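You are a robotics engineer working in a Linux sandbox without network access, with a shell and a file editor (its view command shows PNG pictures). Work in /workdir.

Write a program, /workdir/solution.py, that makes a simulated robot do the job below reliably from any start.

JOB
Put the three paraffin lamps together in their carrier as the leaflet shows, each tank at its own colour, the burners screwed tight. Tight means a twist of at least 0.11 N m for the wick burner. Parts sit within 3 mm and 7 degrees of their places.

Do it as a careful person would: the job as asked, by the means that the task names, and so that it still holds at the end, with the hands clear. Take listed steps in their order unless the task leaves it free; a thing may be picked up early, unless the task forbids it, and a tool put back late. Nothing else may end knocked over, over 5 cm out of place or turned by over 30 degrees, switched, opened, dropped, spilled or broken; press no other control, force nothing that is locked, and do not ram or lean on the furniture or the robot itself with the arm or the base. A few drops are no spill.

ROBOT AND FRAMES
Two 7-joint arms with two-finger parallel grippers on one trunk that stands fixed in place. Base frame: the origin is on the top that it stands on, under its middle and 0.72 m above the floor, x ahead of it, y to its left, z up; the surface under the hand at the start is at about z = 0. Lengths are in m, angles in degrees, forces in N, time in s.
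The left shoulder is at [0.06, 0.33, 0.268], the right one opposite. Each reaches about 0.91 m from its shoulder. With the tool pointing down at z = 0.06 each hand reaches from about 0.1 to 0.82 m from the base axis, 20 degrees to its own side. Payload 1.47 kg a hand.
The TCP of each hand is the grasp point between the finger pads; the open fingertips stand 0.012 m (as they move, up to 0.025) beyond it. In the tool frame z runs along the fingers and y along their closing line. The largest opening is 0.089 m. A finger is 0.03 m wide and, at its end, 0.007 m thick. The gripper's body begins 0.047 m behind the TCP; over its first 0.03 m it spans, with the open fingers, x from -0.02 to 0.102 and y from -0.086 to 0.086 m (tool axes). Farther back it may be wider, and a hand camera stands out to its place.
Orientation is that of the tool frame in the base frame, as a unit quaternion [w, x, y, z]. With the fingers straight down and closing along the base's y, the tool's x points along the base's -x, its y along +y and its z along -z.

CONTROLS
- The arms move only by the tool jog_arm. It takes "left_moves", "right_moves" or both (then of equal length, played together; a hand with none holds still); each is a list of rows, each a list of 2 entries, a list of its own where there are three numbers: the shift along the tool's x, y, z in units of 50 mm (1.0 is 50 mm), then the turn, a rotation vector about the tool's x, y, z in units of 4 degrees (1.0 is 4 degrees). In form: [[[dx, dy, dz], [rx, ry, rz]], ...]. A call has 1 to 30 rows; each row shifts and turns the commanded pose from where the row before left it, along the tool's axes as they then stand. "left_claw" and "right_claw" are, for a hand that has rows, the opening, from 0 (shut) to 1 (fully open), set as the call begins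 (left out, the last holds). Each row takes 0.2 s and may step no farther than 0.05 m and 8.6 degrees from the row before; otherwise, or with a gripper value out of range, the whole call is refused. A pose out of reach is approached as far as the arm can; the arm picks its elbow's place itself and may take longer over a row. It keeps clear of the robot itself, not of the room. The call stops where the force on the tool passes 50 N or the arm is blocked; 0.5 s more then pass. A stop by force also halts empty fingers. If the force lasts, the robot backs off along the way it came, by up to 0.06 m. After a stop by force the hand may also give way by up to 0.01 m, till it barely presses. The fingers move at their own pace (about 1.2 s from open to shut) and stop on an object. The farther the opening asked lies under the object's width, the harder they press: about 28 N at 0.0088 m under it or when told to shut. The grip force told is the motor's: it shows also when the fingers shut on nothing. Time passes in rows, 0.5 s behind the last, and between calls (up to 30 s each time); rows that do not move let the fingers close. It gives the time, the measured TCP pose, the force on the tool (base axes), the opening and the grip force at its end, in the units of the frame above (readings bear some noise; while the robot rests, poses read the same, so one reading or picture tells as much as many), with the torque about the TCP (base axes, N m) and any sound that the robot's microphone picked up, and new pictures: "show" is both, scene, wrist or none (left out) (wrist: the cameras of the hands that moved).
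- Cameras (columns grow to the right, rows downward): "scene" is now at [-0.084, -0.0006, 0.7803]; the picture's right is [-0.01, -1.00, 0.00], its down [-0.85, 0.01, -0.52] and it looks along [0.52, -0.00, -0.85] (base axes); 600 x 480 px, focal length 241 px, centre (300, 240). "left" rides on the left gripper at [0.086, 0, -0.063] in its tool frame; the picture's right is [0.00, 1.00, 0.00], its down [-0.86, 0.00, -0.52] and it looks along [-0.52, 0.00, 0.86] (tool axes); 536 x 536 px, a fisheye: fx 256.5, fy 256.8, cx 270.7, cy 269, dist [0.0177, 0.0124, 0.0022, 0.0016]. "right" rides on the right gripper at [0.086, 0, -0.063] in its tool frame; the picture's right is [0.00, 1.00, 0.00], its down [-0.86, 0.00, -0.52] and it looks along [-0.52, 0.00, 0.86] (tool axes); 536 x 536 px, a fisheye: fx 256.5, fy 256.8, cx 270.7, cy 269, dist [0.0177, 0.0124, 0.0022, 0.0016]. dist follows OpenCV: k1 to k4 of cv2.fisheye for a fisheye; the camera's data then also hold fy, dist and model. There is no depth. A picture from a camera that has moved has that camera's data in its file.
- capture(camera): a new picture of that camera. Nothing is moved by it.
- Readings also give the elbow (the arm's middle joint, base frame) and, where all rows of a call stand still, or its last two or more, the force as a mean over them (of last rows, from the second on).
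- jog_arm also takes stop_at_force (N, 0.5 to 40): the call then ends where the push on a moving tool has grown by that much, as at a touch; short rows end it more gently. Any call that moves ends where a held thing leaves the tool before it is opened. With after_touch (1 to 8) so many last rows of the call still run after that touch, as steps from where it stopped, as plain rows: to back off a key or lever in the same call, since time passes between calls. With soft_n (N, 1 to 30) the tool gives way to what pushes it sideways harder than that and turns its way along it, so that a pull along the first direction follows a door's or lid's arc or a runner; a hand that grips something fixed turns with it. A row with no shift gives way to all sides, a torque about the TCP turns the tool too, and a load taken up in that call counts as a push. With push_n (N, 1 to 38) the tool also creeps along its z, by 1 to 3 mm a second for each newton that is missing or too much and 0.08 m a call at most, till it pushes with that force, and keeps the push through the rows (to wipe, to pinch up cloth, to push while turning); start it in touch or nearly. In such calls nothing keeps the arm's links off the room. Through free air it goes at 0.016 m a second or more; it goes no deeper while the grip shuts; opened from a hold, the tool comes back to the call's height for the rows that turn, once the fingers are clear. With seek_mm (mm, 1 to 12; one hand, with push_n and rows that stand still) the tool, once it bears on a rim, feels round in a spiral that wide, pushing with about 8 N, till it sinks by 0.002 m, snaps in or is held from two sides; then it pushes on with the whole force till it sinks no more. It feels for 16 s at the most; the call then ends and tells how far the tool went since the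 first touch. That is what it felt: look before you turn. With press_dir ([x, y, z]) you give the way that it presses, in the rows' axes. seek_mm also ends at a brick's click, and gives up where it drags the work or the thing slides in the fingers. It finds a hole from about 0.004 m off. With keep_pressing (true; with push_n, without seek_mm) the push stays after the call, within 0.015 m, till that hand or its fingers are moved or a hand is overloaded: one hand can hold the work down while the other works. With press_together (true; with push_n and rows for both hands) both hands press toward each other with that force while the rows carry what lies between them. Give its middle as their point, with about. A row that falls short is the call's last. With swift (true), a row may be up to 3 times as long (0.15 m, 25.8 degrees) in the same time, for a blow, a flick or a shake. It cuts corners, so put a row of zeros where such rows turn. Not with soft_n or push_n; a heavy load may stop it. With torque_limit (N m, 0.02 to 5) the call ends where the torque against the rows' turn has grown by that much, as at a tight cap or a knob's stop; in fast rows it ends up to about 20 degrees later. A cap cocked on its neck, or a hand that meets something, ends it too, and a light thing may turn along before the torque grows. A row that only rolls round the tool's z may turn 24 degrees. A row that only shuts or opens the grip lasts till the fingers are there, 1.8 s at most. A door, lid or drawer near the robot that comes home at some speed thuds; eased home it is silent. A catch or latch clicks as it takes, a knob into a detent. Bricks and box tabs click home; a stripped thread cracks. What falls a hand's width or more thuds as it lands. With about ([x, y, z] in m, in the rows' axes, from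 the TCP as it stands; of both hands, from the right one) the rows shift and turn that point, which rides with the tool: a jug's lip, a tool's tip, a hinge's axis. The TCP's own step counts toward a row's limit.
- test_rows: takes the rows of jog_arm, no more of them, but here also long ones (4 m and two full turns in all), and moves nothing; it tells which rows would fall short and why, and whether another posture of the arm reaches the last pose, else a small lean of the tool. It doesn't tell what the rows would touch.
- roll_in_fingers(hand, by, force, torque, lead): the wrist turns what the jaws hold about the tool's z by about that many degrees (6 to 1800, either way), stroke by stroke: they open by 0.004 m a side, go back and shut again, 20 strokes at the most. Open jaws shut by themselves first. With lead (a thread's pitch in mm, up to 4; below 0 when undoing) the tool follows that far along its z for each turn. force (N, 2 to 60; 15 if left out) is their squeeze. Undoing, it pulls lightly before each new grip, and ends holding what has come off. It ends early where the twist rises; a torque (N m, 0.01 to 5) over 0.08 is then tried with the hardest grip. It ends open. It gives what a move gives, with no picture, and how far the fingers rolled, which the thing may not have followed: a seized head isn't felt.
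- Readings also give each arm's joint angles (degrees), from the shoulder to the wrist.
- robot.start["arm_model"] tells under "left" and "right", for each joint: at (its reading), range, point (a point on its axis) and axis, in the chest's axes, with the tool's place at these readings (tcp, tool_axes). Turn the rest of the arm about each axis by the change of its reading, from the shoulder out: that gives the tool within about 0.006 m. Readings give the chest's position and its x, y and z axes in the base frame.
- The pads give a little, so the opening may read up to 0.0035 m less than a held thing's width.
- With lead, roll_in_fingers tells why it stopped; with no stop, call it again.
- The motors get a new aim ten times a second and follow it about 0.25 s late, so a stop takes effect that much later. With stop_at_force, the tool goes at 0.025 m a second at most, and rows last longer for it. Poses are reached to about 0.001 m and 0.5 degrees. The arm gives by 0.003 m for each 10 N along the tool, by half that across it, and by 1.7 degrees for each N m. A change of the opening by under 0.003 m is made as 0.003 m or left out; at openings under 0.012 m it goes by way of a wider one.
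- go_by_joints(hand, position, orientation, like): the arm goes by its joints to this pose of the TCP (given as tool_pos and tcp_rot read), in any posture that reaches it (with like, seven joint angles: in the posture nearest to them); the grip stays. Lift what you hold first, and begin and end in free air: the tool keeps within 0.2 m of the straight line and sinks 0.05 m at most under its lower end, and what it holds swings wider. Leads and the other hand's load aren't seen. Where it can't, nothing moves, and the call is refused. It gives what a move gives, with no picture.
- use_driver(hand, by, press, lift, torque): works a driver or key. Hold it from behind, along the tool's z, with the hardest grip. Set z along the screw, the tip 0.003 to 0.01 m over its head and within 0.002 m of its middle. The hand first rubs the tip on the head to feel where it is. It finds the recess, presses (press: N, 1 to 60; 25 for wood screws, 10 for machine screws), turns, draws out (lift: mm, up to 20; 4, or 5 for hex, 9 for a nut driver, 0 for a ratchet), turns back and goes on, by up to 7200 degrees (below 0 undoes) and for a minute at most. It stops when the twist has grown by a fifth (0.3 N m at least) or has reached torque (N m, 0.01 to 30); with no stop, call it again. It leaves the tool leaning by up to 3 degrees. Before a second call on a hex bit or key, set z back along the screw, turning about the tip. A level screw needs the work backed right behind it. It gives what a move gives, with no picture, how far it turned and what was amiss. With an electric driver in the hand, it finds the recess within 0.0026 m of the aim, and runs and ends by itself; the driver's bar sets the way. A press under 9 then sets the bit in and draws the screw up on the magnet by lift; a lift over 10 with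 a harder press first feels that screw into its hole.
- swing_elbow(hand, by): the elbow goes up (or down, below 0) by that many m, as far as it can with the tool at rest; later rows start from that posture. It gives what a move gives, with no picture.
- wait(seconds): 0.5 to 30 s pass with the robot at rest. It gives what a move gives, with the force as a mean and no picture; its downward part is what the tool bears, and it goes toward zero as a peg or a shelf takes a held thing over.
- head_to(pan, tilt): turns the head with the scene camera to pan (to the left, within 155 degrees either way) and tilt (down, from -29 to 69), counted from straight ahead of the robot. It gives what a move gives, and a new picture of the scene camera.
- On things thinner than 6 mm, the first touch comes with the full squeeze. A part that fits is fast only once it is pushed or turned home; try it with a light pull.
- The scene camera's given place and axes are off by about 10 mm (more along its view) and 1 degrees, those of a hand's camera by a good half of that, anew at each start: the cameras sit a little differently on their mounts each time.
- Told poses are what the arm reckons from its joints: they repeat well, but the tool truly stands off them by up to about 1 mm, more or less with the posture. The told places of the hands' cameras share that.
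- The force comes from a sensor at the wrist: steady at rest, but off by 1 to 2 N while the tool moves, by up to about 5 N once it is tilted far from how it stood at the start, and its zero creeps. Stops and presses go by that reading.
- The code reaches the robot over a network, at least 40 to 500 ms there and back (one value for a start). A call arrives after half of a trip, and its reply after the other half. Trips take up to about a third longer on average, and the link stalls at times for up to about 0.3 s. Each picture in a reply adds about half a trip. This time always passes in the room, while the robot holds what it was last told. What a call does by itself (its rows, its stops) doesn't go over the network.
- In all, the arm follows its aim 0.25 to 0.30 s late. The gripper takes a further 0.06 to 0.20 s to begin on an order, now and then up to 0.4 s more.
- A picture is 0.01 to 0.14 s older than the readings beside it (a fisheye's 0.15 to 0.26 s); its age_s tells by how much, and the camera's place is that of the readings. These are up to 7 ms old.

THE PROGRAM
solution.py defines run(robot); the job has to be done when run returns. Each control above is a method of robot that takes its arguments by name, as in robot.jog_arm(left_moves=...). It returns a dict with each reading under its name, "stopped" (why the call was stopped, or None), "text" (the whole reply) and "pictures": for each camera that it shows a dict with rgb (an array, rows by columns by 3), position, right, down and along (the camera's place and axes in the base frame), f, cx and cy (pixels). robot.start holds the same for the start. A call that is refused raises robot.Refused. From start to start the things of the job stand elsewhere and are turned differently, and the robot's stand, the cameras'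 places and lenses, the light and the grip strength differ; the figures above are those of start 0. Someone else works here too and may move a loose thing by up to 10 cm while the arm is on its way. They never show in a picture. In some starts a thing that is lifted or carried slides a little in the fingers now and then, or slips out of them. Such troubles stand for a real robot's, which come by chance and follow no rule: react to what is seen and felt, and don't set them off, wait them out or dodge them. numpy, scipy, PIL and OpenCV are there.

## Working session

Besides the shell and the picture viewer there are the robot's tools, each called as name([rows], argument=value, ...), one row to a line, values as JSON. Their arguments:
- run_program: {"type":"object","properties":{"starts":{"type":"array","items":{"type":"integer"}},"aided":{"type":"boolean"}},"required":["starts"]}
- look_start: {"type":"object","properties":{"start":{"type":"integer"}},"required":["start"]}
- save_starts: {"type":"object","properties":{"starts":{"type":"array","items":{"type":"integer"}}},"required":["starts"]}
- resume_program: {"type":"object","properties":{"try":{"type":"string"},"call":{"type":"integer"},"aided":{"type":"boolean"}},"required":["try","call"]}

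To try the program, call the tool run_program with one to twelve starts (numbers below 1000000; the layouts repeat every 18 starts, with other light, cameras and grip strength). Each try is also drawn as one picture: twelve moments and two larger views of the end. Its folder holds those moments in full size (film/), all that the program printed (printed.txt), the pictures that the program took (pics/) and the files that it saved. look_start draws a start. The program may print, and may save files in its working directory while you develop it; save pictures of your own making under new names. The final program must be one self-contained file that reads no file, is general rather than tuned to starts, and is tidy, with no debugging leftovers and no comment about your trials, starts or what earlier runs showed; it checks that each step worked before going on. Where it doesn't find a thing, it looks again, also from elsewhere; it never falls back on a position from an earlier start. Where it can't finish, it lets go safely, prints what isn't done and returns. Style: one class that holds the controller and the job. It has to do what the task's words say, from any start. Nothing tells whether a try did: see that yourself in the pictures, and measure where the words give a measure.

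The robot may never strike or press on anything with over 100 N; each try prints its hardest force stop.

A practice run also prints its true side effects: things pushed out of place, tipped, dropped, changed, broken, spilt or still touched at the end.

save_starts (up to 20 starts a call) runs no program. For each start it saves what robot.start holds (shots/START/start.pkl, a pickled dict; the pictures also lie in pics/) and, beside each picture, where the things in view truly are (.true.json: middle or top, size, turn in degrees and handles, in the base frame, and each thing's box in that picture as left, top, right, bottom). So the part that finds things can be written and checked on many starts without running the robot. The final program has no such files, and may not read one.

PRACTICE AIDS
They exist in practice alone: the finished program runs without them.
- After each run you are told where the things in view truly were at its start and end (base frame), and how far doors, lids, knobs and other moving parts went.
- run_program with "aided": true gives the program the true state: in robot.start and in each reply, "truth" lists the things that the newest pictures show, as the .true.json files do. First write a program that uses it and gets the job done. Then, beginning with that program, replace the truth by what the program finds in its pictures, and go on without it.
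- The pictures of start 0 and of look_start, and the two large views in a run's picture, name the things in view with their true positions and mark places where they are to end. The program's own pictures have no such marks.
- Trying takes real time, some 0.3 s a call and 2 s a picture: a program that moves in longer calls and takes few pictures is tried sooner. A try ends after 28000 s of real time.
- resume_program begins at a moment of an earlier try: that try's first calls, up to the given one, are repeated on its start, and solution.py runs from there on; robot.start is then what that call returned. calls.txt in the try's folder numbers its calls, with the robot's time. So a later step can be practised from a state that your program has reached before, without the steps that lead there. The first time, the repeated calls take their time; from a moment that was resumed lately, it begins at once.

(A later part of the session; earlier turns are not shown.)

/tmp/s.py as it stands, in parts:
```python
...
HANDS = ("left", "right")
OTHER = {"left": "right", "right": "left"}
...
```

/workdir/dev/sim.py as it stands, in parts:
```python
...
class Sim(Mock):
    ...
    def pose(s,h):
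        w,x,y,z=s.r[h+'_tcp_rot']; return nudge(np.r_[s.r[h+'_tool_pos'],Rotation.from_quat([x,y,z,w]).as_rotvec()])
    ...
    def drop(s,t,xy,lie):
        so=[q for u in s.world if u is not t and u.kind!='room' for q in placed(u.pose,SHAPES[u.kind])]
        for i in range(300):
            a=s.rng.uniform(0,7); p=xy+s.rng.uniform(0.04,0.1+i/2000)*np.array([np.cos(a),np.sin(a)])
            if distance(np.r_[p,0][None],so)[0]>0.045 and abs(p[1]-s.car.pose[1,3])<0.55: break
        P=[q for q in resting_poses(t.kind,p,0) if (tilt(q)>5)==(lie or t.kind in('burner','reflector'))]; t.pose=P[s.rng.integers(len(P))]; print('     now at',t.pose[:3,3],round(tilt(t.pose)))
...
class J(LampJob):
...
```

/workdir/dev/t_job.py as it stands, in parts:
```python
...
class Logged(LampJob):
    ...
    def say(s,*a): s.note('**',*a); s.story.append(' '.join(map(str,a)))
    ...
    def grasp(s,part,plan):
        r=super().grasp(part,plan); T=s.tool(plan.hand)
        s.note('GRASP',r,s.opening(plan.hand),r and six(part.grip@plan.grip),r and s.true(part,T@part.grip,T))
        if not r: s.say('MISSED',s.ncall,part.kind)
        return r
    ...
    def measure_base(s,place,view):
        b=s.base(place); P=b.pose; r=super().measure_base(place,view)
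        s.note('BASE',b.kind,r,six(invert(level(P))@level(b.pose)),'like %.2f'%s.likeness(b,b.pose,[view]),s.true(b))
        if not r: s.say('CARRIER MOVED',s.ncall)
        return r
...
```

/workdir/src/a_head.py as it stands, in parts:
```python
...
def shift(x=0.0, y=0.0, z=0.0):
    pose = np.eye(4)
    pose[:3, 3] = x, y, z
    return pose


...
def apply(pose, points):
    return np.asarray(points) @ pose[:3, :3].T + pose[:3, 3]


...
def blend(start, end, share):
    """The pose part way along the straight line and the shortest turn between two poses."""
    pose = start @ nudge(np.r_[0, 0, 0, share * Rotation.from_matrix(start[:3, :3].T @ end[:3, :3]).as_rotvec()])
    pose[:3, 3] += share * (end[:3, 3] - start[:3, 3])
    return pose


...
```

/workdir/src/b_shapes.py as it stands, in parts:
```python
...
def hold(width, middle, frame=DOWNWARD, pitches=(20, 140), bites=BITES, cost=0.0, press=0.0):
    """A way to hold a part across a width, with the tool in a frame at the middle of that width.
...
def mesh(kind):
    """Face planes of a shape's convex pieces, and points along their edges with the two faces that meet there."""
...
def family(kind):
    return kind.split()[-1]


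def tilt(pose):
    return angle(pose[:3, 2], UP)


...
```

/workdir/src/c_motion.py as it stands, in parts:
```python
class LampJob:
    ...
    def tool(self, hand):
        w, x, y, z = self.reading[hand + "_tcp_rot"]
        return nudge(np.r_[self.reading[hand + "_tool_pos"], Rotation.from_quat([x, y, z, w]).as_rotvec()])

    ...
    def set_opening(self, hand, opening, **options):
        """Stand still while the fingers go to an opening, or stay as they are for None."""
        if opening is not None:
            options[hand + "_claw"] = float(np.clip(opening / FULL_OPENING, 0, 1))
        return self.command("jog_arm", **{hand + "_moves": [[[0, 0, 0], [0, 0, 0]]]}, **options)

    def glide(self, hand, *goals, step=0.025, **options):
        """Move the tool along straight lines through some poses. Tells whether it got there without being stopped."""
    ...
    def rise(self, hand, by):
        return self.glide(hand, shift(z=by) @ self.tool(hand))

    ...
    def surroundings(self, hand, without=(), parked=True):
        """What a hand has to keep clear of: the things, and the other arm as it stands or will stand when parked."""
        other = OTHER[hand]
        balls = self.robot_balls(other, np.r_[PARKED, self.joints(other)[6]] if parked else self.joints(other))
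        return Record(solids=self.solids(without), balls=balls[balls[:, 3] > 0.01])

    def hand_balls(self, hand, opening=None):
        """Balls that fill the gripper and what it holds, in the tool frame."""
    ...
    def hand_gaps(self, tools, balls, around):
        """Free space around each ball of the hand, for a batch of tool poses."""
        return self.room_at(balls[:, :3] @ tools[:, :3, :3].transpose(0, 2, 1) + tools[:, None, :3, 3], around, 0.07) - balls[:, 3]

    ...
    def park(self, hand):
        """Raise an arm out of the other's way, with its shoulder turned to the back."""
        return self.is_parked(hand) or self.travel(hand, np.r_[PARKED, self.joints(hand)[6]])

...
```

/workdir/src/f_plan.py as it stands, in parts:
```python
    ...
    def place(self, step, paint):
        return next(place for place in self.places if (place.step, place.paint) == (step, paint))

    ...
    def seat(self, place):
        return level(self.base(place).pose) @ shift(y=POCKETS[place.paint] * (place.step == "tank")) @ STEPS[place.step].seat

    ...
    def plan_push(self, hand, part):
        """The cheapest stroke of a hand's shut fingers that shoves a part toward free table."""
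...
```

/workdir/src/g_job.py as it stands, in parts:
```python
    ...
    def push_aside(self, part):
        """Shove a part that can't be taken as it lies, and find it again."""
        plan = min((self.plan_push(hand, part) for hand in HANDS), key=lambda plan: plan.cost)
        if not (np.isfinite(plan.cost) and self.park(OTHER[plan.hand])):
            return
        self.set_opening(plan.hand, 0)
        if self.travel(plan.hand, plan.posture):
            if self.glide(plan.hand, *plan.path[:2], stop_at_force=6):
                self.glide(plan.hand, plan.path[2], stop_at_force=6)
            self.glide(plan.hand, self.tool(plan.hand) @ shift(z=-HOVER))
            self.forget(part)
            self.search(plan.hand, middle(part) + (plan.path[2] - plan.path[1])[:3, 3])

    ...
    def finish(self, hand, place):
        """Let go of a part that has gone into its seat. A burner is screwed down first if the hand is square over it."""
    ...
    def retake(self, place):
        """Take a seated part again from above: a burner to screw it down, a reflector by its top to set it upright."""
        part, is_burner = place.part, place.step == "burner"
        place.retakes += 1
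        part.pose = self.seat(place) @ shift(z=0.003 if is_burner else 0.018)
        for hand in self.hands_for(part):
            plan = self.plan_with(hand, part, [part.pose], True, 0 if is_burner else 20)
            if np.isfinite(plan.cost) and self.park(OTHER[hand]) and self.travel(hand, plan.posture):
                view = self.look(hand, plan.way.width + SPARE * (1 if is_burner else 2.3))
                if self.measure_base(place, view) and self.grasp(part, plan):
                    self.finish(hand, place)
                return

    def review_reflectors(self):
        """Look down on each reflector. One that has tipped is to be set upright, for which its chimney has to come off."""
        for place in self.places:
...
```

```bash
cd /workdir; export OMP_NUM_THREADS=1 OPENBLAS_NUM_THREADS=1; python3 - <<'EOF'
p='src/g_job.py'; s=open(p).read()
s=s.replace("""                if self.measure_base(place, view) and self.grasp(part, plan):
                    self.finish(hand, place)
                return
""","""                if self.measure_base(place, view) and self.grasp(part, plan):
                    self.finish(hand, place)
                elif place.retakes > 1:
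                    place.part, part.pose = None, self.seat(place)
                return
""")
s=s.replace('''        """Take a seated part again from above: a burner to screw it down, a reflector by its top to set it upright."""
''','''        """Take a seated part again from above: a burner to screw it down, a reflector by its top to set it upright.

        If the fingers keep missing it, it counts as loose again.
        """
''')
s=s.replace('''        plan = min((self.plan_push(hand, part) for hand in HANDS), key=lambda plan: plan.cost)
        if not (np.isfinite(plan.cost) and self.park(OTHER[plan.hand])):
            return
''','''        in_holder = tilt(part.pose) < 30 and (part.kind in ("burner", "reflector") or part.pose[2, 3] > 0.012)
        plan = min((self.plan_push(hand, part) for hand in HANDS), key=lambda plan: plan.cost)
        if in_holder or not (np.isfinite(plan.cost) and self.park(OTHER[plan.hand])):
            return
''')
open(p,'w').write(s)
EOF
cat > dev/t_stress.py <<'EOF'
CHANCE=dict(tank=.15,burner=.15,dome=.15,reflector=.45,chimney=.35)
class Stress(Logged):
    def __init__(s,robot):
        super().__init__(robot); s.dice=np.random.default_rng(int(np.sum(robot.start['pictures']['left']['rgb'],dtype=np.int64))); s.dropped=0
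    def carry(s,hand,goals,entry):
        part=s.held[hand]
        if getattr(part,'tries',0)==1 and not getattr(part,'was',0) and s.dice.random()<CHANCE[family(part.kind)]:
            part.was=1; foot=(s.tool(hand)@part.grip)[2,3]; up=max(0.05,goals[0][2,3]+entry+0.025-foot)
            if s.dice.random()<0.4: s.rise(hand,up*s.dice.uniform(0.4,1))
            else:
                s.rise(hand,up); P=s.tool(hand); G=shift(*s.dice.uniform(0.1,0.6)*(goals[0]-P@part.grip)[:2,3],0.02)@P
                if s.hand_gaps(np.array([blend(P,G,a) for a in np.linspace(0.1,1,10)]),s.hand_balls(hand),s.surroundings(hand)).min()>0.005: s.glide(hand,G)
            s.say('DROP',s.ncall,part.kind,(s.tool(hand)@part.grip)[:3,3].round(2)); s.set_opening(hand,part.width+0.016); s.rise(hand,0.05); s.set_opening(hand,0)
            return None
        return super().carry(hand,goals,entry)
    def do_step(s,step):
        try: super().do_step(step)
        except Stuck as e:
            s.say('STUCK',s.ncall,e)
            if step in('tank','burner'): raise
            for p in s.places:
                if p.step==step and not p.done:
                    p.done=True; p.retakes=9
            s.places=[p for p in s.places if p.part or not p.done or p.step=='chimney']
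def run(robot):
    j=Stress(robot)
    try: j.run()
    finally: print('real',round(time.time()-j.t0),'sim',j.reading['clock'],'calls',j.ncall,'; '.join(j.story)[:1000])
EOF
cat > /tmp/ss.py <<'EOF'
import sys; sys.argv=['x']+sys.argv[1:]
exec(open('/workdir/dev/sim.py').read().split('class J(')[0]); exec(open('/workdir/dev/t_job.py').read().split('\n',1)[1]); exec(open('/workdir/dev/t_stress.py').read())
m=Sim(int(sys.argv[1]),eval(sys.argv[2]) if len(sys.argv)>2 else ()); m.r['text']=''
old=m.jog_arm
def jog(**k):
    h='left' if 'left_moves' in k else 'right'; t=m.hold[h]; r=old(**k)
    if t and not m.hold[h] and not t.seated and apply(t.pose,mesh(t.kind).corners)[:,2].min()>0.03: m.drop(t,t.pose[:2,3],m.rng.random()<0.5)
    return r
m.jog_arm=jog
j=Stress(m); m.job=j; j.run(); print(j.story)
EOF
mkdir -p /tmp/w1; (cd /tmp/w1 && timeout 570 python3 /tmp/ss.py 24 > /tmp/s1.txt 2>&1 & cd /tmp/w2 && timeout 570 python3 /tmp/ss.py 27 > /tmp/s2.txt 2>&1; wait); cut -c1-1500 /tmp/s1.txt /tmp/s2.txt
```

```text
     now at [0.3465 0.4372 0.0267] 90
     now at [0.2895 0.1283 0.0525] 148
     now at [0.1916 0.0085 0.0024] 62
     now at [0.2562 0.1345 0.0525] 148
     now at [ 0.1664 -0.0554  0.0525] 148
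Giving up: a burner can't be put in
Not done: burner of the red lamp, dome of the red lamp, dome of the green lamp, dome of the blue lamp, reflector of the red lamp, reflector of the green lamp, reflector of the blue lamp, chimney of the red lamp, chimney of the green lamp, chimney of the blue lamp
['DROP 103 red tank [0.3  0.26 0.08]', 'LOST 106 red tank', "SEARCH 107 {'red tank': 1}", '-> 112 {}', 'RETAKE 200 red burner', 'MISSED 206 burner', 'RETAKE 206 red burner', 'MISSED 212 burner', "SEARCH 216 {'burner': 1}", '-> 220 {}', 'RETAKE 251 red burner', 'MISSED 257 burner', "SEARCH 261 {'burner': 1}", '-> 265 {}', 'RETAKE 280 red burner', 'MISSED 286 burner', "SEARCH 290 {'burner': 1}", '-> 294 {}', "STUCK 327 a burner can't be put in"]
     now at [0.2225 0.1622 0.0525] 148
     now at [ 0.1957 -0.1259  0.0024] 62
     now at [0.192  0.0558 0.0525] 148
     now at [ 0.227  -0.1029  0.0525] 148
     now at [0.1878 0.0151 0.0024] 62
Giving up: a burner can't be put in
Not done: burner of the red lamp, burner of the green lamp, dome of the red lamp, dome of the green lamp, dome of the blue lamp, reflector of the red lamp, reflector of the green lamp, reflector of the blue lamp, chimney of the red lamp, chimney of the green lamp, chimney of the blue lamp
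['DROP 113 burner [0.29 0.12 0.11]', 'LOST 116 burner', "SEARCH 117 {'burner': 1}", '-> 122 {}', 'RETAKE 155 blue burner', 'MISSED 161 burner', 'RETAKE 161 blue burner', 'MISSED 167 burner', "SEARCH 171 {'burner': 1}", '-> 175 {}', 'RETAKE 191 red burner', 'MISSED 197 burner', 'RETAKE 197 red burner', 'MISSED 203 burner', "SEARCH 207 {'burner': 1}", '-> 212 {}', 'RETAKE 246 blue burner', 'MISSED 252 burner', "SEARCH 256 {'burner': 1}", '-> 260 {}', 'NOROUTE 262 left', 'NOROUTE 269 left', 'NOROUTE 269 left', "STUCK 310 a burner can't be put in"]
```

```bash
cd /workdir; export OMP_NUM_THREADS=1 OPENBLAS_NUM_THREADS=1; sed -i 's/\.min()>0\.03: m\.drop/.min()>0.047 and "DROP" in j.story[-1]: m.drop/' /tmp/ss.py; (cd /tmp/w1 && timeout 570 python3 /tmp/ss.py 24 > /tmp/s1.txt 2>&1 & cd /tmp/w2 && timeout 570 python3 /tmp/ss.py 27 > /tmp/s2.txt 2>&1; wait); cut -c1-1500 /tmp/s1.txt /tmp/s2.txt
```

```text
     now at [0.3465 0.4372 0.0267] 90
     now at [ 0.2357 -0.5628  0.    ] 0
The three lamps are put together.
['DROP 103 red tank [0.3  0.26 0.08]', 'LOST 106 red tank', "SEARCH 107 {'red tank': 1}", '-> 112 {}', 'RETAKE 200 red burner', 'DROP 341 chimney [ 0.3  -0.4   0.11]', 'LOST 344 chimney', "SEARCH 345 {'chimney': 1}", '-> 349 {}']
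     now at [0.2225 0.1622 0.0525] 148
     now at [ 0.1654 -0.2559  0.0132] 90
     now at [ 0.1745 -0.2809  0.    ] 0
     now at [ 0.1888 -0.145   0.    ] 0
     now at [ 0.1737 -0.1392  0.0281] 98
The three lamps are put together.
['DROP 113 burner [0.29 0.12 0.11]', 'LOST 116 burner', "SEARCH 117 {'burner': 1}", '-> 122 {}', 'RETAKE 155 blue burner', 'RETAKE 180 green burner', 'NOROUTE 242 right', 'DROP 253 dome [ 0.19 -0.3   0.08]', 'LOST 256 dome', "SEARCH 257 {'dome': 1}", '-> 261 {}', 'DROP 417 chimney [ 0.28 -0.31  0.14]', 'LOST 420 chimney', "SEARCH 421 {'chimney': 1}", '-> 425 {}', 'DROP 433 chimney [ 0.23 -0.22  0.14]', 'LOST 436 chimney', "SEARCH 437 {'chimney': 1}", '-> 444 {}', 'DROP 451 chimney [ 0.19 -0.15  0.06]', 'LOST 454 chimney', "SEARCH 455 {'chimney': 1}", '-> 459 {}', 'rim 488 chimney 25', 'rim 492 chimney 25', 'rim 496 chimney 25', 'rim 500 chimney 25', 'rim 504 chimney 25', 'rim 508 chimney 25', 'rim 512 chimney 25', 'rim 516 chimney 25', 'rim 520 chimney 25', 'rim 524 chimney 25', 'rim 530 chimney 25', 'rim 534 chimney 25', 'rim 538 chimney 25', 'rim 542 chimney 25', 'rim 546 chimney 25', 'rim 550 chimney 25', 'rim 554 chimney 25', 'rim 558 chimney 25', 'rim 562 chimney 25', 'rim 566 chimney 25', 'rim 585 chimney 25', 'rim 589 chimney 25', 'rim 593 chimney 25', 'rim 597 chimney 25', 'rim 601 chimney 25', 'rim 605 chimney 25', 'rim 609 chimney 25', 'rim 613 chimney 25', 'rim 617 chimney 25', 'rim 621 chimney 25', 'rim 627 chimney 25', 'rim 631 chimney 25', 'rim 635 chimney 25', 'rim 639 chimney 25', 'rim 643 chimney 25', 'rim 647 chimney 25', 'rim 651 chimney 25', 'rim 655 chimney 25', 'rim 659 chimney 25', 'rim 663 chimney 25', 'rim 682 chimney 25', 'rim 686 chimney 25', 'rim 6
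```

```bash
cd /tmp/w2; awk '/^  [0-9]+ [0-9.]+ /{n=$1} n>=459&&n<=500' log.txt | grep -v '^  [0-9]* [0-9.]* ' | cut -c1-200 | head -30
```

```text
** -> 459 {}
INSTALL blue chimney 0.0
PLAN chimney [ 0.141 -0.138  0.026] tilt 96 ('right', 'pitch', -30, 'cost 8.3', False, 'w30') cpu 1.8
IDENT chimney 0.57 unseen
PLAN chimney [ 0.141 -0.14   0.029] tilt 99 ('right', 'pitch', -40, 'cost 8.5', False, 'w30') cpu 1.7
GRASP True 0.0296 [-0.0 0.0 0.0]<0.0 0.0 0.0> unseen
HELD chimney prior: unseen | moved [0.4 -0.0 0.2] foot [0.4 -0.0 0.2] like 0.33 | reading-view [0.0 -0.0 -0.0]<-0.0 -0.0 -0.0>
LOWER chimney gap -8.0 off [-0.0 -0.0] unseen
INSTALL blue chimney 0.0
PLAN chimney [ 0.176 -0.112  0.032] tilt 0 ('right', 'pitch', 0, 'cost 3.9', True, 'w30') cpu 0.2
IDENT chimney 0.87 unseen
PLAN chimney [ 0.177 -0.117  0.04 ] tilt 0 ('right', 'pitch', 0, 'cost 3.1', True, 'w30') cpu 0.2
GRASP True 0.0296 [0.0 0.0 0.0]<-0.0 0.0 0.0> unseen
BASE blue tank True [-0.0 -0.1 -0.0]<0.0 0.0 -0.0> like 0.59 unseen
HELD chimney prior: unseen | moved [0.1 0.0 -0.2] foot [0.1 0.0 -0.2] like 0.58 | reading-view [0.0 0.0 -0.0]<0.0 0.0 0.0>
LOWER chimney gap 24.7 off [-0.0 -0.0] unseen
** rim 488 chimney 25
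BASE blue tank True [0.0 -0.0 -0.0]<0.0 0.0 0.0> like 0.58 unseen
HELD chimney prior: unseen | moved [0.1 0.0 -0.1] foot [0.1 0.0 -0.1] like 0.59 | reading-view [0.0 -0.0 -0.0]<-0.0 -0.0 0.0>
LOWER chimney gap 24.9 off [0.0 -0.0] unseen
** rim 492 chimney 25
BASE blue tank True [-0.0 -0.0 -0.0]<0.0 0.0 0.0> like 0.59 unseen
HELD chimney prior: unseen | moved [0.1 0.0 -0.0] foot [0.1 0.0 -0.0] like 0.57 | reading-view [0.0 0.0 -0.0]<0.0 -0.0 0.0>
LOWER chimney gap 24.9 off [-0.0 -0.0] unseen
** rim 496 chimney 25
BASE blue tank True [-0.0 -0.0 -0.0]<0.0 0.0 -0.0> like 0.59 unseen
HELD chimney prior: unseen | moved [0.0 0.0 -0.0] foot [0.1 0.0 -0.0] like 0.58 | reading-view [0.0 0.0 -0.0]<-0.0 0.0 -0.0>
LOWER chimney gap 24.9 off [0.0 -0.0] unseen
** rim 500 chimney 25
```

```bash
cd /workdir; cat src/[a-z]_*.py dev/t_job.py dev/t_stress.py > solution.py; python3 -c "import ast;ast.parse(open('solution.py').read())"; rm -rf /tmp/src014; cp -r src /tmp/src014; df -h /workdir | tail -1
```

```text
/dev/vda        252G  2.9G   79G   4% /
```

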